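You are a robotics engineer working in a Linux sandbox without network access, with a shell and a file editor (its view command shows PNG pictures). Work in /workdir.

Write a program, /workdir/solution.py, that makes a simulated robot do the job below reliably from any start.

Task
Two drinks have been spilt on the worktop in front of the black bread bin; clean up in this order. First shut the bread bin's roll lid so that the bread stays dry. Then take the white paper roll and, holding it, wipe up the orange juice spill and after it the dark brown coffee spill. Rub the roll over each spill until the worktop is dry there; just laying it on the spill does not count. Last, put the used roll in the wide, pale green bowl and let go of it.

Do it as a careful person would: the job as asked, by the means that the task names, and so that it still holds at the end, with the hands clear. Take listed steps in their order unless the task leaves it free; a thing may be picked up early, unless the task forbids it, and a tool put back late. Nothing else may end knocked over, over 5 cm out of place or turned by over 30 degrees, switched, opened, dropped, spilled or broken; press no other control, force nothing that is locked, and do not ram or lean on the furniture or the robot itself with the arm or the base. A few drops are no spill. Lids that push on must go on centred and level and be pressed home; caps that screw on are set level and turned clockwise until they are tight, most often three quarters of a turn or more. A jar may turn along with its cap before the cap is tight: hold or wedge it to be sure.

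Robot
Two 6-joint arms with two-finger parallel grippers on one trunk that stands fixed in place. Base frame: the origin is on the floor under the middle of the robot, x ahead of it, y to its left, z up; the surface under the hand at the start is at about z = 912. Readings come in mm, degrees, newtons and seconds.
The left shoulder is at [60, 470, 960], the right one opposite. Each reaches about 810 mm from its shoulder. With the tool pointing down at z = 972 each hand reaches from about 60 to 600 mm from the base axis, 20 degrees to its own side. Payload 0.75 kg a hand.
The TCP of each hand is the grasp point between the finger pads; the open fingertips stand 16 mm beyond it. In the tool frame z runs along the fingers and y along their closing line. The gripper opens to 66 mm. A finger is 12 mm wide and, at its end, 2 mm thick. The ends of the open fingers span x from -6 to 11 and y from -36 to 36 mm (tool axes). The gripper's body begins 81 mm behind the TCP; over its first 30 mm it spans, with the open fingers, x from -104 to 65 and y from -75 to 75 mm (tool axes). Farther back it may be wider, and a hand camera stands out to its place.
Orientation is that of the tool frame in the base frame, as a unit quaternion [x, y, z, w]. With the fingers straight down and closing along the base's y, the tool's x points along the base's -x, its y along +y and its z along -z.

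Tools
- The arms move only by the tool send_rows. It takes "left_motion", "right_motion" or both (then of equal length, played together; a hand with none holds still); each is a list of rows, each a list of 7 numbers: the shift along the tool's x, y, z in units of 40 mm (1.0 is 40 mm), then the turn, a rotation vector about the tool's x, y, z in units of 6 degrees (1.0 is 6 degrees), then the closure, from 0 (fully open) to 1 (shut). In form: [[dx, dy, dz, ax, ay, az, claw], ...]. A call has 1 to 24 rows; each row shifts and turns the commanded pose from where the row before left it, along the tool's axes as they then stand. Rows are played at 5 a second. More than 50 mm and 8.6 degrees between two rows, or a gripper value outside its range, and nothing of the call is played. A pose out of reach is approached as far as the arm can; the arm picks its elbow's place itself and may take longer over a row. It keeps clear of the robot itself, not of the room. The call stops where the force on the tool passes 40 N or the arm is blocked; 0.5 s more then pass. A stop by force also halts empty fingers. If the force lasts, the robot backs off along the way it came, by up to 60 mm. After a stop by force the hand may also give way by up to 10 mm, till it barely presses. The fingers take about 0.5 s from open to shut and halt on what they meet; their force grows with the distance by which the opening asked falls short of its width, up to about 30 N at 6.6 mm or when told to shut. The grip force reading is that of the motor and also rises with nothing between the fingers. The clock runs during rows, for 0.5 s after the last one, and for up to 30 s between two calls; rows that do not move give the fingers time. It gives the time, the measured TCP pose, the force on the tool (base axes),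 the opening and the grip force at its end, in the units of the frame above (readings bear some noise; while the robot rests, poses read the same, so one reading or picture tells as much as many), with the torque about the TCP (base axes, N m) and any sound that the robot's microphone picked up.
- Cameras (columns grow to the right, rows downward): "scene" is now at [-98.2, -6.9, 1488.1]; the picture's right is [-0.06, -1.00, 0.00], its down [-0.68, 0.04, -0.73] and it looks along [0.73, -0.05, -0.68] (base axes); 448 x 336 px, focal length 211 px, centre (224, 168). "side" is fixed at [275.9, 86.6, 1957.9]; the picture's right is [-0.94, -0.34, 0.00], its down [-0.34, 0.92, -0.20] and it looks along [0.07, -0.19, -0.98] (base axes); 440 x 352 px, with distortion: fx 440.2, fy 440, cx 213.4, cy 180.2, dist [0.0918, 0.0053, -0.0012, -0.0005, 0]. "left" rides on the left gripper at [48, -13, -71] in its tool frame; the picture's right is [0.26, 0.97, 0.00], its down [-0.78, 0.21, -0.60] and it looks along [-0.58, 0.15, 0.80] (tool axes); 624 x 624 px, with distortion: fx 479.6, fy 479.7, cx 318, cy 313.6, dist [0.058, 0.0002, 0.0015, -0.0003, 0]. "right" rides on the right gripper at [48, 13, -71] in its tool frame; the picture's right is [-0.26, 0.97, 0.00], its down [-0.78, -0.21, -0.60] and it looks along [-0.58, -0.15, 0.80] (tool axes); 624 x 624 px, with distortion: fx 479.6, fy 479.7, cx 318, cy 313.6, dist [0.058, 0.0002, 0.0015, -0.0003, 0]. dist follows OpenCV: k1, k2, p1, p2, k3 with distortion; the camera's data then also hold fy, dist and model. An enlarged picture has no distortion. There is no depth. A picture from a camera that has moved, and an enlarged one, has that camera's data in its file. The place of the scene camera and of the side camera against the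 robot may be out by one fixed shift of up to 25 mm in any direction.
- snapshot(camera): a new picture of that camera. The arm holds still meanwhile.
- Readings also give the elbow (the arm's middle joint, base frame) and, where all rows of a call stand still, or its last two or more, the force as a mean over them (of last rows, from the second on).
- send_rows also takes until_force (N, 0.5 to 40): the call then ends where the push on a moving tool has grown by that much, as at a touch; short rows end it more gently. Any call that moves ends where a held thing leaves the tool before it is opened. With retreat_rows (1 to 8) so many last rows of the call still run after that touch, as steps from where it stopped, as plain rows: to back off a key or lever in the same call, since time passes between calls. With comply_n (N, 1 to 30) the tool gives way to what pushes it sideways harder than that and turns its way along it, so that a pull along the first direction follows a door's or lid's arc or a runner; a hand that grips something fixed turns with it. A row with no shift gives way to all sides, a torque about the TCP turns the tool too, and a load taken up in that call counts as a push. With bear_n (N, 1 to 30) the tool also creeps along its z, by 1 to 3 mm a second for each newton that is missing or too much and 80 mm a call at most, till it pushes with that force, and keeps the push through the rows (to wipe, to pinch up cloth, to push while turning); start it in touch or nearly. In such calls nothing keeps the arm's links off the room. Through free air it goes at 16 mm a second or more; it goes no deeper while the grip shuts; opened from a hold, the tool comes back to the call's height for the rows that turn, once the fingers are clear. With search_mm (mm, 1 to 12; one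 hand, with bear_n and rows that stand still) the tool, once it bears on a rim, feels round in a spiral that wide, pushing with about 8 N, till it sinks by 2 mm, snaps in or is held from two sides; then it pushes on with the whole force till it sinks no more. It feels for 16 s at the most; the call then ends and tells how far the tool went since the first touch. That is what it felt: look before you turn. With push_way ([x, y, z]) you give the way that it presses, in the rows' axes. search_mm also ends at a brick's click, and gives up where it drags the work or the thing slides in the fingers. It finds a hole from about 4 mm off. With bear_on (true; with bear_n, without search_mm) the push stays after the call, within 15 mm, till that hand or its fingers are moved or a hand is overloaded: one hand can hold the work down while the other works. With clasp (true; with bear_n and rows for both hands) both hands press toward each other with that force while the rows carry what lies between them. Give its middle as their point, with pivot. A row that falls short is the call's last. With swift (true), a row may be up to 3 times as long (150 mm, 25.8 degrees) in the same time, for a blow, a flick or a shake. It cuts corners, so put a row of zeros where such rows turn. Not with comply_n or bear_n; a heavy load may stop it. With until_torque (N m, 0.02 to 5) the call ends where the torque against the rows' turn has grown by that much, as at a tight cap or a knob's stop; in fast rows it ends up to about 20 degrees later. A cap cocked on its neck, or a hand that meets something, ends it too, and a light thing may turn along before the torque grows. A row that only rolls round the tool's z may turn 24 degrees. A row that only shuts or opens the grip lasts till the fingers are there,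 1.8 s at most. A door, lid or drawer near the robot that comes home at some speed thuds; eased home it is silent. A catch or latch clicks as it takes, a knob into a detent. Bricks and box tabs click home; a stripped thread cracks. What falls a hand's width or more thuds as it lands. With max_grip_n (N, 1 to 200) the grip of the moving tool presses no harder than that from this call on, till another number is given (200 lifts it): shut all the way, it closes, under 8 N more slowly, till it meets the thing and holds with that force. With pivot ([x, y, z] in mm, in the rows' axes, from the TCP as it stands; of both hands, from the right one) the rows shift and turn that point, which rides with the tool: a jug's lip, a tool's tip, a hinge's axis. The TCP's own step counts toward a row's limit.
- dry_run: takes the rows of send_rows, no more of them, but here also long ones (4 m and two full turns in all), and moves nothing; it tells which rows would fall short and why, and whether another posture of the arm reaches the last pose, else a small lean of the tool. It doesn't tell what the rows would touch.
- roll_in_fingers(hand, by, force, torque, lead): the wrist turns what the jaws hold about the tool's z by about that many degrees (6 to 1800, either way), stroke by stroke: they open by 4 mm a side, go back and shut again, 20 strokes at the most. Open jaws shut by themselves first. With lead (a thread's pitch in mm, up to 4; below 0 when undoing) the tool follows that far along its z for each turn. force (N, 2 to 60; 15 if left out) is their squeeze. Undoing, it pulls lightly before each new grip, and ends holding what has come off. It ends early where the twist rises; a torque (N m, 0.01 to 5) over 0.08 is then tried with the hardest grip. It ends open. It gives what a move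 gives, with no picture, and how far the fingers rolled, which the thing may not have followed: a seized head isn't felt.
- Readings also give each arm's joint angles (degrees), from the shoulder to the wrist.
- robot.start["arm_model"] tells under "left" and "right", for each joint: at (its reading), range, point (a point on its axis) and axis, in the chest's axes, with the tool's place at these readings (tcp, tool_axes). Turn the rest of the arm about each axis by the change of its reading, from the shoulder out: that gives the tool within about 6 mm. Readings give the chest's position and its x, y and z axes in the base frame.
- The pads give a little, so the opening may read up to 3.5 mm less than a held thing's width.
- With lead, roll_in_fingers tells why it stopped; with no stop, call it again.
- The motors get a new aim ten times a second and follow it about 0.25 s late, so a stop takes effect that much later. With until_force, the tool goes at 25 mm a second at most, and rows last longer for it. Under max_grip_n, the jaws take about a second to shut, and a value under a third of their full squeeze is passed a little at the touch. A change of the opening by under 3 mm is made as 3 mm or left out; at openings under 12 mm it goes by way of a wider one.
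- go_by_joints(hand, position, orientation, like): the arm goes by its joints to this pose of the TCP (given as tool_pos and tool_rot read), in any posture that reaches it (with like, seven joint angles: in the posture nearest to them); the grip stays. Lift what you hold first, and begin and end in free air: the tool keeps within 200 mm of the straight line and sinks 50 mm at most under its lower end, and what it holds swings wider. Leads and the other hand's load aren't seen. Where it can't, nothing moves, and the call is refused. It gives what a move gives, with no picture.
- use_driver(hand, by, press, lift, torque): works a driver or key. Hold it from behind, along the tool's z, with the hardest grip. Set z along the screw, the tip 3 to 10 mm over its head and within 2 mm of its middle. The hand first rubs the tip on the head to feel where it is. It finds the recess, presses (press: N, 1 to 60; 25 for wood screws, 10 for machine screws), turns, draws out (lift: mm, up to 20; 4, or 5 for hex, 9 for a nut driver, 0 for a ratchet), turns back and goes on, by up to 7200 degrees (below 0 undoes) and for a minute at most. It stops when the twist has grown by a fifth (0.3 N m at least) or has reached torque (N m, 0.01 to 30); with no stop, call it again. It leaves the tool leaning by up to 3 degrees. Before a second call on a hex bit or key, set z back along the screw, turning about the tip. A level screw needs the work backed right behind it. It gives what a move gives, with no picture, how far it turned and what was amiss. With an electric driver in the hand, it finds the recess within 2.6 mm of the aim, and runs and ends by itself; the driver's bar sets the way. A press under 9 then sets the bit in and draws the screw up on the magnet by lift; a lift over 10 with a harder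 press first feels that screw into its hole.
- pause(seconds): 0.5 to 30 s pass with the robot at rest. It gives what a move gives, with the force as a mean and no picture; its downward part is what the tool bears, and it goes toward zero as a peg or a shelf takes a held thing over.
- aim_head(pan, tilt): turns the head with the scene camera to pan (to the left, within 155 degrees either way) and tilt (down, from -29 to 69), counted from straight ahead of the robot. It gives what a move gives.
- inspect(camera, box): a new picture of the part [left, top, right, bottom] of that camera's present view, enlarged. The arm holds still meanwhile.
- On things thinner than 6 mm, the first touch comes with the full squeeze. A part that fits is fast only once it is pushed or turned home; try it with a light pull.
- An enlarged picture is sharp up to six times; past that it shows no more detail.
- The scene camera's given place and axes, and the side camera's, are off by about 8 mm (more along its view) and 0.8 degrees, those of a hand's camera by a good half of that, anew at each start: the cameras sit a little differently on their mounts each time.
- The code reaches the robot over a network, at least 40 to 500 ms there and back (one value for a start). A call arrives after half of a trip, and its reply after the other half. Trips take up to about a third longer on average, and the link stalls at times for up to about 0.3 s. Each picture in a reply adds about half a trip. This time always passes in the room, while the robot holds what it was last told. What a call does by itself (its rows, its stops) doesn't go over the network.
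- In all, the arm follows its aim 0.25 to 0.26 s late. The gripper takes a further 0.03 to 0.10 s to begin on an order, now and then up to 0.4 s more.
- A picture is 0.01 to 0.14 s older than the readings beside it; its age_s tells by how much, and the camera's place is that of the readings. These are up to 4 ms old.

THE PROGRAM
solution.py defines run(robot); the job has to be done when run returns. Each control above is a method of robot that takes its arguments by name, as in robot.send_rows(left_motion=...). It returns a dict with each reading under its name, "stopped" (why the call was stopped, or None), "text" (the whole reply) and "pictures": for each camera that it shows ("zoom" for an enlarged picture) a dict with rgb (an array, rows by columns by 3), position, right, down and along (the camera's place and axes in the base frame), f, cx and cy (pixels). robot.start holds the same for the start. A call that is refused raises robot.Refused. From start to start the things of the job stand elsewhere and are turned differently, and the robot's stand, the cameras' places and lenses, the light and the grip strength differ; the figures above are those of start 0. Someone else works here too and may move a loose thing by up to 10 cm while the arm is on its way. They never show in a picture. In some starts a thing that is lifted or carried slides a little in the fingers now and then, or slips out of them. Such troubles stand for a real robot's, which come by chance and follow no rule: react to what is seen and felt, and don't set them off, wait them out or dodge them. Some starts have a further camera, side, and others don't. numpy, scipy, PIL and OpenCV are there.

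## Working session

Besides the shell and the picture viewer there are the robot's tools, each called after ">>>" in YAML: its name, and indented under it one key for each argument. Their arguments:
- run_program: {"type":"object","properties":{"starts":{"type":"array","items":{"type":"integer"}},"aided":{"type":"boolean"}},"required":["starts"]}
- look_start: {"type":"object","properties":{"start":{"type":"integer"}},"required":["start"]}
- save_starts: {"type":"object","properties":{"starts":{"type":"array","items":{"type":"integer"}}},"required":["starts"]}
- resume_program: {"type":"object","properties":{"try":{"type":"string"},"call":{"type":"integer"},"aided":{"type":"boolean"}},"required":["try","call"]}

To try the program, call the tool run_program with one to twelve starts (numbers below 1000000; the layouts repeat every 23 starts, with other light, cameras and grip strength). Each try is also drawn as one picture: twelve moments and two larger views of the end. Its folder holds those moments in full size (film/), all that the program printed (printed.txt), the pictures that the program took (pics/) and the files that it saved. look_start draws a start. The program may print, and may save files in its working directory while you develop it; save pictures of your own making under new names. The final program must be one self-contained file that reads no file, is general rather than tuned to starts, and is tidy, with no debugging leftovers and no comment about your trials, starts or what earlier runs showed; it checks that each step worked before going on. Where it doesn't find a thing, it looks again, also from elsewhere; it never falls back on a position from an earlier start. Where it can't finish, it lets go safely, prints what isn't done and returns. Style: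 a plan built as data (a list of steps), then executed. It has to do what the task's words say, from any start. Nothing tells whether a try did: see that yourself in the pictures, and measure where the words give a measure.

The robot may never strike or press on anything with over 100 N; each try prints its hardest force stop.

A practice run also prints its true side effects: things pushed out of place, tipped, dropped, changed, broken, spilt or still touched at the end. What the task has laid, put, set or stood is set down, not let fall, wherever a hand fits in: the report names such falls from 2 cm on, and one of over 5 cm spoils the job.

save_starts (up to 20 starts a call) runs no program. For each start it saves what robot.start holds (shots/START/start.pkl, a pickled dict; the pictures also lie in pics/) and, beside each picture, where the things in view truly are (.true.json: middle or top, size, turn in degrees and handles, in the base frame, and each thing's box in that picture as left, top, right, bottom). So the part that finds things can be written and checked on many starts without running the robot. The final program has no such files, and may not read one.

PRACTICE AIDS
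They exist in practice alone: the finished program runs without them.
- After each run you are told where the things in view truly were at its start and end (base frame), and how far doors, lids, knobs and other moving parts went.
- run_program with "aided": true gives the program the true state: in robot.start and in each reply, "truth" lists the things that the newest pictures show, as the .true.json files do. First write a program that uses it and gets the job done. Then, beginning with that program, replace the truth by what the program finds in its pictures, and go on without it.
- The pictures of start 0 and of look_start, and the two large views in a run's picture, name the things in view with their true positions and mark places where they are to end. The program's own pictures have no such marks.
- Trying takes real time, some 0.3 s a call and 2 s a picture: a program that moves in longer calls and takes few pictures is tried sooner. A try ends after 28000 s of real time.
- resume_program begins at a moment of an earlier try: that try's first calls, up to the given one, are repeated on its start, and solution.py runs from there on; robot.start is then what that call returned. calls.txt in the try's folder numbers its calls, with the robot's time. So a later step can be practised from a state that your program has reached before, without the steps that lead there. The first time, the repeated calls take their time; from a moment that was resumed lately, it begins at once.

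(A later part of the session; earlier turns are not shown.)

>>> run_program:
  starts: [146,147,148,149,150,151,152,153,154,155,156,157]

```text
start 146: the program ran to its end; ended at 396 s after 155 calls; force stops 0; side effects: none; picture: runs/039_start146/film.png
truly, at the start (base frame, mm): bread bin roll middle [822.0, -175.0, 1076.0], turned to 48.0 degrees (shut 0.0, open 68.0); toilet roll middle [362.0, 62.0, 962.0], turned 86.0 degrees; pasta bowl4 top [390.0, -170.0, 919.0], turned 0.0 degrees; checked tea towel middle [418.0, 390.0, 982.0], its own corners [[427.0, 264.0, 931.0], [443.0, 476.0, 920.0], [399.0, 515.0, 969.0], [411.0, 284.0, 941.0]], 25% lying open; pasta bowl middle [390.0, -170.0, 935.0], turned 0.0 degrees; food tub middle [535.0, 463.0, 978.0], turned 0.0 degrees; food tub middle [535.0, 465.0, 961.0], turned 0.0 degrees; glass middle [588.0, 303.0, 978.0], turned 0.0 degrees; dish rack middle [627.0, 395.0, 976.0], turned 0.0 degrees; washing machine power button middle [299.0, -289.0, 776.0], slid to -0.0 (shut 0.0, open 2.0); washing machine program dial middle [291.0, -66.0, 776.0], turned to -0.0 degrees (shut 0.0, open 315.0); washing machine start button middle [299.0, -344.0, 776.0], slid to -0.0 (shut 0.0, open 2.0); mixing bowl middle [700.0, 467.0, 983.0], turned 0.0 degrees
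truly, at the end (base frame, mm): bread bin roll middle [728.0, -170.0, 1037.0], turned to -0.0 degrees (shut 0.0, open 68.0); toilet roll middle [362.0, -146.0, 972.0], turned 33.0 degrees; pasta bowl4 top [375.0, -149.0, 919.0], turned 3.0 degrees; checked tea towel middle [418.0, 390.0, 982.0], its own corners [[427.0, 264.0, 931.0], [443.0, 476.0, 920.0], [399.0, 515.0, 969.0], [411.0, 284.0, 941.0]], 25% lying open; food tub middle [535.0, 463.0, 978.0], turned 0.0 degrees; food tub middle [535.0, 465.0, 961.0], turned 0.0 degrees; glass middle [588.0, 303.0, 978.0], turned 0.0 degrees; oven function knob middle [318.0, -550.0, 788.0], turned to 0.0 degrees (shut 0.0, open 270.0); pasta bowl middle [375.0, -149.0, 935.0], turned 3.0 degrees; dish rack middle [627.0, 395.0, 976.0], turned 0.0 degrees; mixing bowl middle [700.0, 467.0, 983.0], turned 0.0 degrees
truly, parts that move: bread bin roll turns from 0 (shut) to 68 (open) degrees: 48 at the start, -0 to 48 on the way, -0 at the end; washing machine power button slides from 0 (shut) to 2 (open) mm: -0 at the start, -0 to -0 on the way, -0 at the end; washing machine program dial turns from 0 (shut) to 315 (open) degrees: -0 at the start, -0 to -0 on the way, -0 at the end; washing machine start button slides from 0 (shut) to 2 (open) mm: -0 at the start, -0 to -0 on the way, -0 at the end; oven function knob turns from 0 (shut) to 270 (open) degrees: 0 at the start, 0 to 0 on the way, 0 at the end; oven temperature knob turns from 0 (shut) to 260 (open) degrees: 0 at the start, 0 to 0 on the way, 0 at the end; left wall socket switch turns from -7 (shut) to 7 (open) degrees: 7 at the start, 7 to 7 on the way, 7 at the end; washing machine soap drawer slides from 0 (shut) to 200 (open) mm: 0 at the start, 0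 to 0 on the way, 0 at the end
Done.

start 147: the program ran to its end; ended at 462 s after 187 calls; force stops 0; side effects: none; picture: runs/039_start147/film.png
truly, at the start (base frame, mm): bread bin roll middle [822.0, -175.0, 1076.0], turned to 48.0 degrees (shut 0.0, open 68.0); toilet roll middle [419.0, 32.0, 962.0], turned 92.0 degrees; pasta bowl4 top [390.0, -173.0, 919.0], turned 97.0 degrees; checked tea towel middle [418.0, 390.0, 982.0], its own corners [[427.0, 264.0, 931.0], [443.0, 476.0, 920.0], [399.0, 515.0, 969.0], [411.0, 284.0, 941.0]], 25% lying open; pasta bowl middle [390.0, -173.0, 935.0], turned 97.0 degrees; food tub middle [535.0, 463.0, 978.0], turned 0.0 degrees; food tub middle [535.0, 465.0, 961.0], turned 0.0 degrees; glass middle [588.0, 303.0, 978.0], turned 0.0 degrees; washing machine power button middle [299.0, -289.0, 776.0], slid to -0.0 (shut 0.0, open 2.0); dish rack middle [627.0, 395.0, 976.0], turned 0.0 degrees; washing machine start button middle [299.0, -344.0, 776.0], slid to -0.0 (shut 0.0, open 2.0); mixing bowl middle [700.0, 467.0, 983.0], turned 0.0 degrees; washing machine program dial middle [291.0, -66.0, 776.0], turned to -0.0 degrees (shut 0.0, open 315.0)
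truly, at the end (base frame, mm): bread bin roll middle [726.0, -173.0, 1037.0], turned to -0.0 degrees (shut 0.0, open 68.0); toilet roll middle [373.0, -155.0, 969.0], turned 48.0 degrees; pasta bowl4 top [378.0, -155.0, 919.0], turned 97.0 degrees; checked tea towel middle [418.0, 390.0, 982.0], its own corners [[427.0, 264.0, 931.0], [443.0, 476.0, 920.0], [399.0, 515.0, 969.0], [411.0, 284.0, 941.0]], 25% lying open; food tub middle [535.0, 463.0, 978.0], turned 0.0 degrees; food tub middle [535.0, 465.0, 961.0], turned 0.0 degrees; glass middle [588.0, 303.0, 978.0], turned 0.0 degrees; oven function knob middle [318.0, -550.0, 788.0], turned to 0.0 degrees (shut 0.0, open 270.0); pasta bowl middle [378.0, -155.0, 935.0], turned 97.0 degrees; dish rack middle [627.0, 395.0, 976.0], turned 0.0 degrees; mixing bowl middle [700.0, 467.0, 983.0], turned 0.0 degrees
truly, parts that move: bread bin roll turns from 0 (shut) to 68 (open) degrees: 48 at the start, -0 to 48 on the way, -0 at the end; washing machine power button slides from 0 (shut) to 2 (open) mm: -0 at the start, -0 to -0 on the way, -0 at the end; washing machine start button slides from 0 (shut) to 2 (open) mm: -0 at the start, -0 to -0 on the way, -0 at the end; washing machine program dial turns from 0 (shut) to 315 (open) degrees: -0 at the start, -0 to -0 on the way, -0 at the end; oven function knob turns from 0 (shut) to 270 (open) degrees: 0 at the start, 0 to 0 on the way, 0 at the end; oven temperature knob turns from 0 (shut) to 260 (open) degrees: 0 at the start, 0 to 0 on the way, 0 at the end; left wall socket switch turns from -7 (shut) to 7 (open) degrees: 7 at the start, 7 to 7 on the way, 7 at the end; right wall socket switch turns from -7 (shut) to 7 (open) degrees: 7 at the start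, 7 to 7 on the way, 7 at the end
wipe up the coffee: the roll had turned in the fingers
Done.

start 148: the program ran to its end; ended at 400 s after 160 calls; force stops 0; side effects: none; picture: runs/039_start148/film.png
truly, at the start (base frame, mm): bread bin roll middle [822.0, -175.0, 1076.0], turned to 48.0 degrees (shut 0.0, open 68.0); toilet roll middle [403.0, 39.0, 962.0], turned 38.0 degrees; pasta bowl4 top [390.0, -170.0, 919.0], turned 0.0 degrees; checked tea towel middle [418.0, 390.0, 982.0], its own corners [[427.0, 264.0, 931.0], [443.0, 476.0, 920.0], [399.0, 515.0, 969.0], [411.0, 284.0, 941.0]], 25% lying open; pasta bowl middle [390.0, -170.0, 935.0], turned 0.0 degrees; food tub middle [535.0, 463.0, 978.0], turned 0.0 degrees; food tub middle [535.0, 465.0, 961.0], turned 0.0 degrees; glass middle [588.0, 303.0, 978.0], turned 0.0 degrees; washing machine power button middle [299.0, -289.0, 776.0], slid to -0.0 (shut 0.0, open 2.0); dish rack middle [627.0, 395.0, 976.0], turned 0.0 degrees; washing machine start button middle [299.0, -344.0, 776.0], slid to -0.0 (shut 0.0, open 2.0); washing machine program dial middle [291.0, -66.0, 776.0], turned to -0.0 degrees (shut 0.0, open 315.0); mixing bowl middle [700.0, 467.0, 983.0], turned 0.0 degrees
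truly, at the end (base frame, mm): bread bin roll middle [725.0, -172.0, 1037.0], turned to -0.0 degrees (shut 0.0, open 68.0); toilet roll middle [380.0, -155.0, 969.0], turned 1.0 degrees; pasta bowl4 top [382.0, -159.0, 919.0], turned 0.0 degrees; checked tea towel middle [418.0, 390.0, 982.0], its own corners [[427.0, 264.0, 931.0], [443.0, 476.0, 920.0], [399.0, 515.0, 969.0], [411.0, 284.0, 941.0]], 25% lying open; food tub middle [535.0, 463.0, 978.0], turned 0.0 degrees; food tub middle [535.0, 465.0, 961.0], turned 0.0 degrees; glass middle [588.0, 303.0, 978.0], turned 0.0 degrees; oven function knob middle [318.0, -550.0, 788.0], turned to 0.0 degrees (shut 0.0, open 270.0); pasta bowl middle [382.0, -159.0, 935.0], turned 0.0 degrees; dish rack middle [627.0, 395.0, 976.0], turned 0.0 degrees; mixing bowl middle [700.0, 467.0, 983.0], turned 0.0 degrees
truly, parts that move: bread bin roll turns from 0 (shut) to 68 (open) degrees: 48 at the start, -0 to 48 on the way, -0 at the end; washing machine power button slides from 0 (shut) to 2 (open) mm: -0 at the start, -0 to -0 on the way, -0 at the end; washing machine start button slides from 0 (shut) to 2 (open) mm: -0 at the start, -0 to -0 on the way, -0 at the end; washing machine program dial turns from 0 (shut) to 315 (open) degrees: -0 at the start, -0 to -0 on the way, -0 at the end; oven function knob turns from 0 (shut) to 270 (open) degrees: 0 at the start, 0 to 0 on the way, 0 at the end; oven temperature knob turns from 0 (shut) to 260 (open) degrees: 0 at the start, 0 to 0 on the way, 0 at the end; left wall socket switch turns from -7 (shut) to 7 (open) degrees: 7 at the start, 7 to 7 on the way, 7 at the end; right wall socket switch turns from -7 (shut) to 7 (open) degrees: 7 at the start, 7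 to 7 on the way, 7 at the end
Done.

start 149: the program ran to its end; ended at 395 s after 193 calls; force stops 1, the hardest at 40 N; side effects: none; picture: runs/039_start149/film.png
truly, at the start (base frame, mm): bread bin roll middle [822.0, -175.0, 1076.0], turned to 48.0 degrees (shut 0.0, open 68.0); toilet roll middle [404.0, 39.0, 962.0], turned -9.0 degrees; pasta bowl4 top [390.0, -170.0, 919.0], turned 0.0 degrees; checked tea towel middle [418.0, 390.0, 982.0], its own corners [[427.0, 264.0, 931.0], [443.0, 476.0, 920.0], [399.0, 515.0, 969.0], [411.0, 284.0, 941.0]], 25% lying open; pasta bowl middle [390.0, -170.0, 935.0], turned 0.0 degrees; food tub middle [535.0, 463.0, 978.0], turned 0.0 degrees; food tub middle [535.0, 465.0, 961.0], turned 0.0 degrees; glass middle [588.0, 303.0, 978.0], turned 0.0 degrees; dish rack middle [627.0, 395.0, 976.0], turned 0.0 degrees; washing machine power button middle [299.0, -289.0, 776.0], slid to -0.0 (shut 0.0, open 2.0); washing machine program dial middle [291.0, -66.0, 776.0], turned to -0.0 degrees (shut 0.0, open 315.0); washing machine start button middle [299.0, -344.0, 776.0], slid to -0.0 (shut 0.0, open 2.0); mixing bowl middle [700.0, 467.0, 983.0], turned 0.0 degrees
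truly, at the end (base frame, mm): bread bin roll middle [724.0, -173.0, 1037.0], turned to -0.0 degrees (shut 0.0, open 68.0); toilet roll middle [380.0, -151.0, 969.0], turned -108.0 degrees; pasta bowl4 top [378.0, -154.0, 919.0], turned 2.0 degrees; checked tea towel middle [418.0, 390.0, 982.0], its own corners [[427.0, 264.0, 931.0], [443.0, 476.0, 920.0], [399.0, 515.0, 969.0], [411.0, 284.0, 941.0]], 25% lying open; food tub middle [535.0, 463.0, 978.0], turned 0.0 degrees; food tub middle [535.0, 465.0, 961.0], turned 0.0 degrees; glass middle [588.0, 303.0, 978.0], turned 0.0 degrees; oven function knob middle [318.0, -550.0, 788.0], turned to 0.0 degrees (shut 0.0, open 270.0); pasta bowl middle [378.0, -154.0, 935.0], turned 2.0 degrees; dish rack middle [627.0, 395.0, 976.0], turned 0.0 degrees; mixing bowl middle [700.0, 467.0, 983.0], turned 0.0 degrees
truly, parts that move: bread bin roll turns from 0 (shut) to 68 (open) degrees: 48 at the start, -0 to 48 on the way, -0 at the end; washing machine power button slides from 0 (shut) to 2 (open) mm: -0 at the start, -0 to -0 on the way, -0 at the end; washing machine program dial turns from 0 (shut) to 315 (open) degrees: -0 at the start, -0 to -0 on the way, -0 at the end; washing machine start button slides from 0 (shut) to 2 (open) mm: -0 at the start, -0 to -0 on the way, -0 at the end; oven function knob turns from 0 (shut) to 270 (open) degrees: 0 at the start, 0 to 0 on the way, 0 at the end; oven temperature knob turns from 0 (shut) to 260 (open) degrees: 0 at the start, 0 to 0 on the way, 0 at the end; left wall socket switch turns from -7 (shut) to 7 (open) degrees: 7 at the start, 7 to 7 on the way, 7 at the end; right wall socket switch turns from -7 (shut) to 7 (open) degrees: 7 at the start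, 7 to 7 on the way, 7 at the end
wipe up the juice: the roll slipped out
wipe up the juice: the roll slipped out
wipe up the coffee: stopped: stopped in row 14 (right hand): the force on the tool passed its limit at 40 N (the readings are from after the stop); the commanded pose is now the measured one
Done.

start 150: the program ran to its end; ended at 501 s after 233 calls; force stops 1, the hardest at 40 N; side effects: none; picture: runs/039_start150/film.png
truly, at the start (base frame, mm): bread bin roll middle [772.0, -175.0, 1076.0], turned to 48.0 degrees (shut 0.0, open 68.0); toilet roll middle [375.0, 40.0, 962.0], turned -73.0 degrees; pasta bowl4 top [340.0, -170.0, 919.0], turned 0.0 degrees; checked tea towel middle [368.0, 390.0, 982.0], its own corners [[377.0, 264.0, 931.0], [393.0, 476.0, 920.0], [349.0, 515.0, 969.0], [361.0, 284.0, 941.0]], 25% lying open; food tub middle [485.0, 463.0, 978.0], turned 0.0 degrees; pasta bowl middle [340.0, -170.0, 935.0], turned 0.0 degrees; food tub middle [485.0, 465.0, 961.0], turned 0.0 degrees; glass middle [538.0, 303.0, 978.0], turned 0.0 degrees; dish rack middle [577.0, 395.0, 976.0], turned 0.0 degrees; mixing bowl middle [650.0, 467.0, 983.0], turned 0.0 degrees; dish brush middle [677.0, 645.0, 1030.0], turned 1.0 degrees; bowl middle [650.0, 322.0, 964.0], turned 0.0 degrees
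truly, at the end (base frame, mm): bread bin roll middle [676.0, -171.0, 1037.0], turned to -0.0 degrees (shut 0.0, open 68.0); toilet roll middle [327.0, -158.0, 969.0], turned -54.0 degrees; pasta bowl4 top [327.0, -163.0, 919.0], turned 3.0 degrees; checked tea towel middle [368.0, 390.0, 982.0], its own corners [[377.0, 264.0, 931.0], [393.0, 476.0, 920.0], [349.0, 515.0, 969.0], [361.0, 284.0, 941.0]], 25% lying open; food tub middle [485.0, 463.0, 978.0], turned 0.0 degrees; food tub middle [485.0, 465.0, 961.0], turned 0.0 degrees; glass middle [538.0, 303.0, 978.0], turned 0.0 degrees; dish rack middle [577.0, 395.0, 976.0], turned 0.0 degrees; pasta bowl middle [327.0, -163.0, 935.0], turned 3.0 degrees; mixing bowl middle [650.0, 467.0, 983.0], turned 0.0 degrees; oven function knob middle [268.0, -550.0, 788.0], turned to 0.0 degrees (shut 0.0, open 270.0); dish brush middle [677.0, 645.0, 1030.0], turned 1.0 degrees; large frying pan middle [592.0, -530.0, 954.0], turned 154.0 degrees; bowl middle [650.0, 322.0, 964.0], turned 0.0 degrees
truly, parts that move: bread bin roll turns from 0 (shut) to 68 (open) degrees: 48 at the start, -0 to 48.3 on the way, -0 at the end; oven function knob turns from 0 (shut) to 270 (open) degrees: 0 at the start, 0 to 0 on the way, 0 at the end; washing machine start button slides from 0 (shut) to 2 (open) mm: -0 at the start, -0 to -0 on the way, -0 at the end; washing machine power button slides from 0 (shut) to 2 (open) mm: -0 at the start, -0 to -0 on the way, -0 at the end; oven temperature knob turns from 0 (shut) to 260 (open) degrees: 0 at the start, 0 to 0 on the way, 0 at the end; right wall socket switch turns from -7 (shut) to 7 (open) degrees: 7 at the start, 7 to 7 on the way, 7 at the end; left wall socket switch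 turns from -7 (shut) to 7 (open) degrees: 7 at the start, 7 to 7 on the way, 7 at the end; washing machine program dial turns from 0 (shut) to 315 (open) degrees: -0 at the start, -0 to -0 on the way, -0 at the end
wipe up the juice: the roll had turned in the fingers
wipe up the coffee: the roll had turned in the fingers
wipe up the coffee: stopped: stopped in row 21 (right hand): the force on the tool passed its limit at 40 N (the readings are from after the stop); the commanded pose is now the measured one
Done.

start 151: the program ran to its end; ended at 459 s after 187 calls; force stops 0; side effects: none; picture: runs/039_start151/film.png
truly, at the start (base frame, mm): bread bin roll middle [822.0, -175.0, 1076.0], turned to 48.0 degrees (shut 0.0, open 68.0); toilet roll middle [415.0, 44.0, 962.0], turned -92.0 degrees; pasta bowl4 top [390.0, -170.0, 919.0], turned 0.0 degrees; checked tea towel middle [418.0, 390.0, 982.0], its own corners [[427.0, 264.0, 931.0], [443.0, 476.0, 920.0], [399.0, 515.0, 969.0], [411.0, 284.0, 941.0]], 25% lying open; pasta bowl middle [390.0, -170.0, 935.0], turned 0.0 degrees; food tub middle [535.0, 463.0, 978.0], turned 0.0 degrees; food tub middle [535.0, 465.0, 961.0], turned 0.0 degrees; glass middle [588.0, 303.0, 978.0], turned 0.0 degrees; washing machine power button middle [299.0, -289.0, 776.0], slid to -0.0 (shut 0.0, open 2.0); dish rack middle [627.0, 395.0, 976.0], turned 0.0 degrees; washing machine start button middle [299.0, -344.0, 776.0], slid to -0.0 (shut 0.0, open 2.0); washing machine program dial middle [291.0, -66.0, 776.0], turned to -0.0 degrees (shut 0.0, open 315.0); mixing bowl middle [700.0, 467.0, 983.0], turned 0.0 degrees
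truly, at the end (base frame, mm): bread bin roll middle [724.0, -172.0, 1037.0], turned to -0.0 degrees (shut 0.0, open 68.0); toilet roll middle [374.0, -156.0, 969.0], turned -107.0 degrees; pasta bowl4 top [379.0, -156.0, 919.0], turned 2.0 degrees; checked tea towel middle [418.0, 390.0, 982.0], its own corners [[427.0, 264.0, 931.0], [443.0, 476.0, 920.0], [399.0, 515.0, 969.0], [411.0, 284.0, 941.0]], 25% lying open; food tub middle [535.0, 463.0, 978.0], turned 0.0 degrees; food tub middle [535.0, 465.0, 961.0], turned 0.0 degrees; glass middle [588.0, 303.0, 978.0], turned 0.0 degrees; oven function knob middle [318.0, -550.0, 788.0], turned to 0.0 degrees (shut 0.0, open 270.0); pasta bowl middle [379.0, -156.0, 935.0], turned 2.0 degrees; dish rack middle [627.0, 395.0, 976.0], turned 0.0 degrees; mixing bowl middle [700.0, 467.0, 983.0], turned 0.0 degrees
truly, parts that move: bread bin roll turns from 0 (shut) to 68 (open) degrees: 48 at the start, -0 to 48.9 on the way, -0 at the end; washing machine power button slides from 0 (shut) to 2 (open) mm: -0 at the start, -0 to -0 on the way, -0 at the end; washing machine start button slides from 0 (shut) to 2 (open) mm: -0 at the start, -0 to -0 on the way, -0 at the end; washing machine program dial turns from 0 (shut) to 315 (open) degrees: -0 at the start, -0 to -0 on the way, -0 at the end; oven function knob turns from 0 (shut) to 270 (open) degrees: 0 at the start, 0 to 0 on the way, 0 at the end; oven temperature knob turns from 0 (shut) to 260 (open) degrees: 0 at the start, 0 to 0 on the way, 0 at the end; left wall socket switch turns from -7 (shut) to 7 (open) degrees: 7 at the start, 7 to 7 on the way, 7 at the end; right wall socket switch turns from -7 (shut) to 7 (open) degrees: 7 at the start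, 7 to 7 on the way, 7 at the end
wipe up the juice: the roll slipped out
Done.

start 152: the program ran to its end; ended at 569 s after 193 calls; force stops 0; side effects: none; picture: runs/039_start152/film.png
truly, at the start (base frame, mm): bread bin roll middle [822.0, -175.0, 1076.0], turned to 48.0 degrees (shut 0.0, open 68.0); toilet roll middle [382.0, 80.0, 962.0], turned -7.0 degrees; pasta bowl4 top [390.0, -170.0, 919.0], turned 0.0 degrees; checked tea towel middle [418.0, 390.0, 982.0], its own corners [[427.0, 264.0, 931.0], [443.0, 476.0, 920.0], [399.0, 515.0, 969.0], [411.0, 284.0, 941.0]], 25% lying open; pasta bowl middle [390.0, -170.0, 935.0], turned 0.0 degrees; food tub middle [535.0, 463.0, 978.0], turned 0.0 degrees; food tub middle [535.0, 465.0, 961.0], turned 0.0 degrees; glass middle [588.0, 303.0, 978.0], turned 0.0 degrees; dish rack middle [627.0, 395.0, 976.0], turned 0.0 degrees; washing machine power button middle [299.0, -289.0, 776.0], slid to -0.0 (shut 0.0, open 2.0); washing machine program dial middle [291.0, -66.0, 776.0], turned to -0.0 degrees (shut 0.0, open 315.0); washing machine start button middle [299.0, -344.0, 776.0], slid to -0.0 (shut 0.0, open 2.0); mixing bowl middle [700.0, 467.0, 983.0], turned 0.0 degrees
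truly, at the end (base frame, mm): bread bin roll middle [729.0, -170.0, 1037.0], turned to -0.0 degrees (shut 0.0, open 68.0); toilet roll middle [374.0, -156.0, 969.0], turned -32.0 degrees; pasta bowl4 top [379.0, -156.0, 919.0], turned 2.0 degrees; checked tea towel middle [418.0, 390.0, 982.0], its own corners [[427.0, 264.0, 931.0], [443.0, 476.0, 920.0], [399.0, 515.0, 969.0], [411.0, 284.0, 941.0]], 25% lying open; food tub middle [535.0, 463.0, 978.0], turned 0.0 degrees; food tub middle [535.0, 465.0, 961.0], turned 0.0 degrees; glass middle [588.0, 303.0, 978.0], turned 0.0 degrees; oven function knob middle [318.0, -550.0, 788.0], turned to 0.0 degrees (shut 0.0, open 270.0); pasta bowl middle [379.0, -156.0, 935.0], turned 2.0 degrees; dish rack middle [627.0, 395.0, 976.0], turned 0.0 degrees; mixing bowl middle [700.0, 467.0, 983.0], turned 0.0 degrees
truly, parts that move: bread bin roll turns from 0 (shut) to 68 (open) degrees: 48 at the start, -0 to 48 on the way, -0 at the end; washing machine power button slides from 0 (shut) to 2 (open) mm: -0 at the start, -0 to -0 on the way, -0 at the end; washing machine program dial turns from 0 (shut) to 315 (open) degrees: -0 at the start, -0 to -0 on the way, -0 at the end; washing machine start button slides from 0 (shut) to 2 (open) mm: -0 at the start, -0 to -0 on the way, -0 at the end; oven function knob turns from 0 (shut) to 270 (open) degrees: 0 at the start, 0 to 0 on the way, 0 at the end; oven temperature knob turns from 0 (shut) to 260 (open) degrees: 0 at the start, 0 to 0 on the way, 0 at the end; right wall socket switch turns from -7 (shut) to 7 (open) degrees: 7 at the start, 7 to 7 on the way, 7 at the end; left wall socket switch turns from -7 (shut) to 7 (open) degrees: 7 at the start,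 7 to 7 on the way, 7 at the end
Done.

start 153: the program ran to its end; ended at 54 s after 41 calls; force stops 0; side effects: toilet roll4 was laid on the spill, not wiped over it; picture: runs/039_start153/film.png
truly, at the start (base frame, mm): bread bin roll middle [772.0, -175.0, 1076.0], turned to 48.0 degrees (shut 0.0, open 68.0); toilet roll middle [477.0, 29.0, 962.0], turned 103.0 degrees; pasta bowl4 top [340.0, -170.0, 919.0], turned 0.0 degrees; checked tea towel middle [368.0, 390.0, 982.0], its own corners [[377.0, 264.0, 931.0], [393.0, 476.0, 920.0], [349.0, 515.0, 969.0], [361.0, 284.0, 941.0]], 25% lying open; pasta bowl middle [340.0, -170.0, 935.0], turned 0.0 degrees; food tub middle [485.0, 463.0, 978.0], turned 0.0 degrees; food tub middle [485.0, 465.0, 961.0], turned 0.0 degrees; glass middle [538.0, 303.0, 978.0], turned 0.0 degrees; dish rack middle [577.0, 395.0, 976.0], turned 0.0 degrees; mixing bowl middle [650.0, 467.0, 983.0], turned 0.0 degrees; dish brush middle [677.0, 645.0, 1030.0], turned 1.0 degrees; washing machine program dial middle [241.0, -66.0, 776.0], turned to -0.0 degrees (shut 0.0, open 315.0); bowl middle [650.0, 322.0, 964.0], turned 0.0 degrees
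truly, at the end (base frame, mm): bread bin roll middle [772.0, -175.0, 1076.0], turned to 48.0 degrees (shut 0.0, open 68.0); toilet roll middle [477.0, 29.0, 962.0], turned 103.0 degrees; pasta bowl4 top [340.0, -170.0, 919.0], turned 0.0 degrees; checked tea towel middle [368.0, 390.0, 982.0], its own corners [[377.0, 264.0, 931.0], [393.0, 476.0, 920.0], [349.0, 515.0, 969.0], [361.0, 284.0, 941.0]], 25% lying open; food tub middle [485.0, 463.0, 978.0], turned 0.0 degrees; food tub middle [485.0, 465.0, 961.0], turned 0.0 degrees; glass middle [538.0, 303.0, 978.0], turned 0.0 degrees; dish rack middle [577.0, 395.0, 976.0], turned 0.0 degrees; pasta bowl middle [340.0, -170.0, 935.0], turned 0.0 degrees; mixing bowl middle [650.0, 467.0, 983.0], turned 0.0 degrees; oven function knob middle [268.0, -550.0, 788.0], turned to 0.0 degrees (shut 0.0, open 270.0); large frying pan middle [592.0, -530.0, 954.0], turned 154.0 degrees; dish brush middle [677.0, 645.0, 1030.0], turned 1.0 degrees; bowl middle [650.0, 322.0, 964.0], turned 0.0 degrees
truly, parts that move: bread bin roll turns from 0 (shut) to 68 (open) degrees: 48 at the start, 48 to 48 on the way, 48 at the end; washing machine program dial turns from 0 (shut) to 315 (open) degrees: -0 at the start, -0 to -0 on the way, -0 at the end; oven function knob turns from 0 (shut) to 270 (open) degrees: 0 at the start, 0 to 0 on the way, 0 at the end; washing machine start button slides from 0 (shut) to 2 (open) mm: -0 at the start, -0 to -0 on the way, -0 at the end; oven temperature knob turns from 0 (shut) to 260 (open) degrees: 0 at the start, 0 to 0 on the way, 0 at the end; washing machine power button slides from 0 (shut) to 2 (open) mm: -0 at the start, -0 to -0 on the way, -0 at the end; left wall socket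 switch turns from -7 (shut) to 7 (open) degrees: 7 at the start, 7 to 7 on the way, 7 at the end; right wall socket switch turns from -7 (shut) to 7 (open) degrees: 7 at the start, 7 to 7 on the way, 7 at the end
shut the bread bin: the lid's handle is not clear
shut the bread bin: the lid's handle is not clear
shut the bread bin: the lid's handle is not clear
shut the bread bin: the lid's handle is not clear
Not done: shut the bread bin; take the paper roll; wipe up the juice; wipe up the coffee; put the roll in the bowl; make sure that the bin is still shut

start 154: the program ran to its end; ended at 663 s after 300 calls; force stops 0; side effects: none; picture: runs/039_start154/film.png
truly, at the start (base frame, mm): bread bin roll middle [822.0, -175.0, 1076.0], turned to 48.0 degrees (shut 0.0, open 68.0); toilet roll middle [506.0, 14.0, 962.0], turned 111.0 degrees; pasta bowl4 top [396.0, -179.0, 919.0], turned -94.0 degrees; checked tea towel middle [418.0, 390.0, 982.0], its own corners [[427.0, 264.0, 931.0], [443.0, 476.0, 920.0], [399.0, 515.0, 969.0], [411.0, 284.0, 941.0]], 25% lying open; pasta bowl middle [396.0, -179.0, 935.0], turned -94.0 degrees; food tub middle [535.0, 463.0, 978.0], turned 0.0 degrees; food tub middle [535.0, 465.0, 961.0], turned 0.0 degrees; glass middle [588.0, 303.0, 978.0], turned 0.0 degrees; washing machine power button middle [299.0, -289.0, 776.0], slid to -0.0 (shut 0.0, open 2.0); dish rack middle [627.0, 395.0, 976.0], turned 0.0 degrees; washing machine program dial middle [291.0, -66.0, 776.0], turned to -0.0 degrees (shut 0.0, open 315.0); washing machine start button middle [299.0, -344.0, 776.0], slid to -0.0 (shut 0.0, open 2.0); mixing bowl middle [700.0, 467.0, 983.0], turned 0.0 degrees
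truly, at the end (base frame, mm): bread bin roll middle [729.0, -170.0, 1037.0], turned to -0.0 degrees (shut 0.0, open 68.0); toilet roll middle [374.0, -154.0, 969.0], turned 101.0 degrees; pasta bowl4 top [379.0, -158.0, 919.0], turned -93.0 degrees; checked tea towel middle [418.0, 390.0, 982.0], its own corners [[427.0, 264.0, 931.0], [443.0, 476.0, 920.0], [399.0, 515.0, 969.0], [411.0, 284.0, 941.0]], 25% lying open; food tub middle [535.0, 463.0, 978.0], turned 0.0 degrees; food tub middle [535.0, 465.0, 961.0], turned 0.0 degrees; glass middle [588.0, 303.0, 978.0], turned 0.0 degrees; oven function knob middle [318.0, -550.0, 788.0], turned to 0.0 degrees (shut 0.0, open 270.0); pasta bowl middle [379.0, -158.0, 935.0], turned -93.0 degrees; dish rack middle [627.0, 395.0, 976.0], turned 0.0 degrees; mixing bowl middle [700.0, 467.0, 983.0], turned 0.0 degrees
truly, parts that move: bread bin roll turns from 0 (shut) to 68 (open) degrees: 48 at the start, -0 to 48 on the way, -0 at the end; washing machine power button slides from 0 (shut) to 2 (open) mm: -0 at the start, -0 to -0 on the way, -0 at the end; washing machine program dial turns from 0 (shut) to 315 (open) degrees: -0 at the start, -0 to -0 on the way, -0 at the end; washing machine start button slides from 0 (shut) to 2 (open) mm: -0 at the start, -0 to -0 on the way, -0 at the end; oven function knob turns from 0 (shut) to 270 (open) degrees: 0 at the start, 0 to 0 on the way, 0 at the end; oven temperature knob turns from 0 (shut) to 260 (open) degrees: 0 at the start, 0 to 0 on the way, 0 at the end; right wall socket switch turns from -7 (shut) to 7 (open) degrees: 7 at the start, 7 to 7 on the way, 7 at the end; left wall socket switch turns from -7 (shut) to 7 (open) degrees: 7 at the start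, 7 to 7 on the way, 7 at the end
wipe up the juice: the roll had turned in the fingers
wipe up the juice: the roll had turned in the fingers
wipe up the juice: the roll's core is not where it was
wipe up the coffee: the roll had turned in the fingers
Done.

start 155: the program ran to its end; ended at 466 s after 182 calls; force stops 0; side effects: none; picture: runs/039_start155/film.png
truly, at the start (base frame, mm): bread bin roll middle [822.0, -175.0, 1076.0], turned to 48.0 degrees (shut 0.0, open 68.0); toilet roll middle [474.0, 48.0, 962.0], turned 3.0 degrees; pasta bowl4 top [390.0, -170.0, 919.0], turned 0.0 degrees; checked tea towel middle [418.0, 390.0, 982.0], its own corners [[427.0, 264.0, 931.0], [443.0, 476.0, 920.0], [399.0, 515.0, 969.0], [411.0, 284.0, 941.0]], 25% lying open; pasta bowl middle [390.0, -170.0, 935.0], turned 0.0 degrees; food tub middle [535.0, 463.0, 978.0], turned 0.0 degrees; food tub middle [535.0, 465.0, 961.0], turned 0.0 degrees; glass middle [588.0, 303.0, 978.0], turned 0.0 degrees; dish rack middle [627.0, 395.0, 976.0], turned 0.0 degrees; washing machine power button middle [299.0, -289.0, 776.0], slid to -0.0 (shut 0.0, open 2.0); washing machine program dial middle [291.0, -66.0, 776.0], turned to -0.0 degrees (shut 0.0, open 315.0); washing machine start button middle [299.0, -344.0, 776.0], slid to -0.0 (shut 0.0, open 2.0); mixing bowl middle [700.0, 467.0, 983.0], turned 0.0 degrees
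truly, at the end (base frame, mm): bread bin roll middle [728.0, -169.0, 1037.0], turned to -0.0 degrees (shut 0.0, open 68.0); toilet roll middle [376.0, -151.0, 969.0], turned -43.0 degrees; pasta bowl4 top [379.0, -154.0, 919.0], turned 2.0 degrees; checked tea towel middle [418.0, 390.0, 982.0], its own corners [[427.0, 264.0, 931.0], [443.0, 476.0, 920.0], [399.0, 515.0, 969.0], [411.0, 284.0, 941.0]], 25% lying open; food tub middle [535.0, 463.0, 978.0], turned 0.0 degrees; food tub middle [535.0, 465.0, 961.0], turned 0.0 degrees; glass middle [588.0, 303.0, 978.0], turned 0.0 degrees; oven function knob middle [318.0, -550.0, 788.0], turned to 0.0 degrees (shut 0.0, open 270.0); pasta bowl middle [379.0, -154.0, 935.0], turned 2.0 degrees; dish rack middle [627.0, 395.0, 976.0], turned 0.0 degrees; mixing bowl middle [700.0, 467.0, 983.0], turned 0.0 degrees
truly, parts that move: bread bin roll turns from 0 (shut) to 68 (open) degrees: 48 at the start, -0 to 48 on the way, -0 at the end; washing machine power button slides from 0 (shut) to 2 (open) mm: -0 at the start, -0 to -0 on the way, -0 at the end; washing machine program dial turns from 0 (shut) to 315 (open) degrees: -0 at the start, -0 to -0 on the way, -0 at the end; washing machine start button slides from 0 (shut) to 2 (open) mm: -0 at the start, -0 to -0 on the way, -0 at the end; oven function knob turns from 0 (shut) to 270 (open) degrees: 0 at the start, 0 to 0 on the way, 0 at the end; oven temperature knob turns from 0 (shut) to 260 (open) degrees: 0 at the start, 0 to 0 on the way, 0 at the end; left wall socket switch turns from -7 (shut) to 7 (open) degrees: 7 at the start, 7 to 7 on the way, 7 at the end; right wall socket switch turns from -7 (shut) to 7 (open) degrees: 7 at the start,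 7 to 7 on the way, 7 at the end
Done.

start 156: the program ran to its end; ended at 658 s after 225 calls; force stops 0; side effects: none; picture: runs/039_start156/film.png
truly, at the start (base frame, mm): bread bin roll middle [772.0, -175.0, 1076.0], turned to 48.0 degrees (shut 0.0, open 68.0); toilet roll middle [394.0, 36.0, 962.0], turned 13.0 degrees; pasta bowl4 top [356.0, -175.0, 919.0], turned 9.0 degrees; checked tea towel middle [368.0, 390.0, 982.0], its own corners [[377.0, 264.0, 931.0], [393.0, 476.0, 920.0], [349.0, 515.0, 969.0], [361.0, 284.0, 941.0]], 25% lying open; pasta bowl middle [356.0, -175.0, 935.0], turned 9.0 degrees; food tub middle [485.0, 463.0, 978.0], turned 0.0 degrees; food tub middle [485.0, 465.0, 961.0], turned 0.0 degrees; glass middle [538.0, 303.0, 978.0], turned 0.0 degrees; dish rack middle [577.0, 395.0, 976.0], turned 0.0 degrees; mixing bowl middle [650.0, 467.0, 983.0], turned 0.0 degrees; dish brush middle [677.0, 645.0, 1030.0], turned 1.0 degrees; washing machine program dial middle [241.0, -66.0, 776.0], turned to -0.0 degrees (shut 0.0, open 315.0); bowl middle [650.0, 322.0, 964.0], turned 0.0 degrees; washing machine start button middle [249.0, -344.0, 776.0], slid to -0.0 (shut 0.0, open 2.0)
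truly, at the end (base frame, mm): bread bin roll middle [678.0, -170.0, 1037.0], turned to -0.0 degrees (shut 0.0, open 68.0); toilet roll middle [328.0, -157.0, 969.0], turned -4.0 degrees; pasta bowl4 top [332.0, -154.0, 919.0], turned 8.0 degrees; checked tea towel middle [368.0, 390.0, 982.0], its own corners [[377.0, 264.0, 931.0], [393.0, 476.0, 920.0], [349.0, 515.0, 969.0], [361.0, 284.0, 941.0]], 25% lying open; food tub middle [485.0, 463.0, 978.0], turned 0.0 degrees; food tub middle [485.0, 465.0, 961.0], turned 0.0 degrees; glass middle [538.0, 303.0, 978.0], turned 0.0 degrees; dish rack middle [577.0, 395.0, 976.0], turned 0.0 degrees; mixing bowl middle [650.0, 467.0, 983.0], turned 0.0 degrees; oven function knob middle [268.0, -550.0, 788.0], turned to 0.0 degrees (shut 0.0, open 270.0); pasta bowl middle [332.0, -154.0, 935.0], turned 8.0 degrees; large frying pan middle [592.0, -530.0, 954.0], turned 154.0 degrees; bowl middle [650.0, 322.0, 964.0], turned 0.0 degrees
truly, parts that move: bread bin roll turns from 0 (shut) to 68 (open) degrees: 48 at the start, -0 to 48 on the way, -0 at the end; washing machine program dial turns from 0 (shut) to 315 (open) degrees: -0 at the start, -0 to -0 on the way, -0 at the end; washing machine start button slides from 0 (shut) to 2 (open) mm: -0 at the start, -0 to -0 on the way, -0 at the end; oven function knob turns from 0 (shut) to 270 (open) degrees: 0 at the start, 0 to 0 on the way, 0 at the end; oven temperature knob turns from 0 (shut) to 260 (open) degrees: 0 at the start, 0 to 0 on the way, 0 at the end; washing machine power button slides from 0 (shut) to 2 (open) mm: -0 at the start, -0 to -0 on the way, -0 at the end; left wall socket switch turns from -7 (shut) to 7 (open) degrees: 7 at the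 start, 7 to 7 on the way, 7 at the end; right wall socket switch turns from -7 (shut) to 7 (open) degrees: 7 at the start, 7 to 7 on the way, 7 at the end
Done.

start 157: the program ran to its end; ended at 404 s after 162 calls; force stops 0; side effects: none; picture: runs/039_start157/film.png
truly, at the start (base frame, mm): bread bin roll middle [822.0, -175.0, 1076.0], turned to 48.0 degrees (shut 0.0, open 68.0); toilet roll middle [504.0, 30.0, 962.0], turned -169.0 degrees; pasta bowl4 top [390.0, -170.0, 919.0], turned 0.0 degrees; checked tea towel middle [418.0, 390.0, 982.0], its own corners [[427.0, 264.0, 931.0], [443.0, 476.0, 920.0], [399.0, 515.0, 969.0], [411.0, 284.0, 941.0]], 25% lying open; pasta bowl middle [390.0, -170.0, 935.0], turned 0.0 degrees; food tub middle [535.0, 463.0, 978.0], turned 0.0 degrees; food tub middle [535.0, 465.0, 961.0], turned 0.0 degrees; glass middle [588.0, 303.0, 978.0], turned 0.0 degrees; dish rack middle [627.0, 395.0, 976.0], turned 0.0 degrees; washing machine power button middle [299.0, -289.0, 776.0], slid to -0.0 (shut 0.0, open 2.0); washing machine program dial middle [291.0, -66.0, 776.0], turned to -0.0 degrees (shut 0.0, open 315.0); washing machine start button middle [299.0, -344.0, 776.0], slid to -0.0 (shut 0.0, open 2.0); mixing bowl middle [700.0, 467.0, 983.0], turned 0.0 degrees
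truly, at the end (base frame, mm): bread bin roll middle [727.0, -171.0, 1037.0], turned to -0.0 degrees (shut 0.0, open 68.0); toilet roll middle [374.0, -152.0, 969.0], turned -178.0 degrees; pasta bowl4 top [378.0, -155.0, 919.0], turned 0.0 degrees; checked tea towel middle [418.0, 390.0, 982.0], its own corners [[427.0, 264.0, 931.0], [443.0, 476.0, 920.0], [399.0, 515.0, 969.0], [411.0, 284.0, 941.0]], 25% lying open; food tub middle [535.0, 463.0, 978.0], turned 0.0 degrees; food tub middle [535.0, 465.0, 961.0], turned 0.0 degrees; glass middle [588.0, 303.0, 978.0], turned 0.0 degrees; oven function knob middle [318.0, -550.0, 788.0], turned to 0.0 degrees (shut 0.0, open 270.0); pasta bowl middle [378.0, -155.0, 935.0], turned 0.0 degrees; dish rack middle [627.0, 395.0, 976.0], turned 0.0 degrees; mixing bowl middle [700.0, 467.0, 983.0], turned 0.0 degrees
truly, parts that move: bread bin roll turns from 0 (shut) to 68 (open) degrees: 48 at the start, -0 to 48 on the way, -0 at the end; washing machine power button slides from 0 (shut) to 2 (open) mm: -0 at the start, -0 to -0 on the way, -0 at the end; washing machine program dial turns from 0 (shut) to 315 (open) degrees: -0 at the start, -0 to -0 on the way, -0 at the end; washing machine start button slides from 0 (shut) to 2 (open) mm: -0 at the start, -0 to -0 on the way, -0 at the end; oven function knob turns from 0 (shut) to 270 (open) degrees: 0 at the start, 0 to 0 on the way, 0 at the end; oven temperature knob turns from 0 (shut) to 260 (open) degrees: 0 at the start, 0 to 0 on the way, 0 at the end; left wall socket switch turns from -7 (shut) to 7 (open) degrees: 7 at the start, 7 to 7 on the way, 7 at the end; washing machine soap drawer slides from 0 (shut) to 200 (open) mm: 0 at the start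, 0 to 0 on the way, 0 at the end
take the paper roll: the roll's core is not where it was
Done.
```

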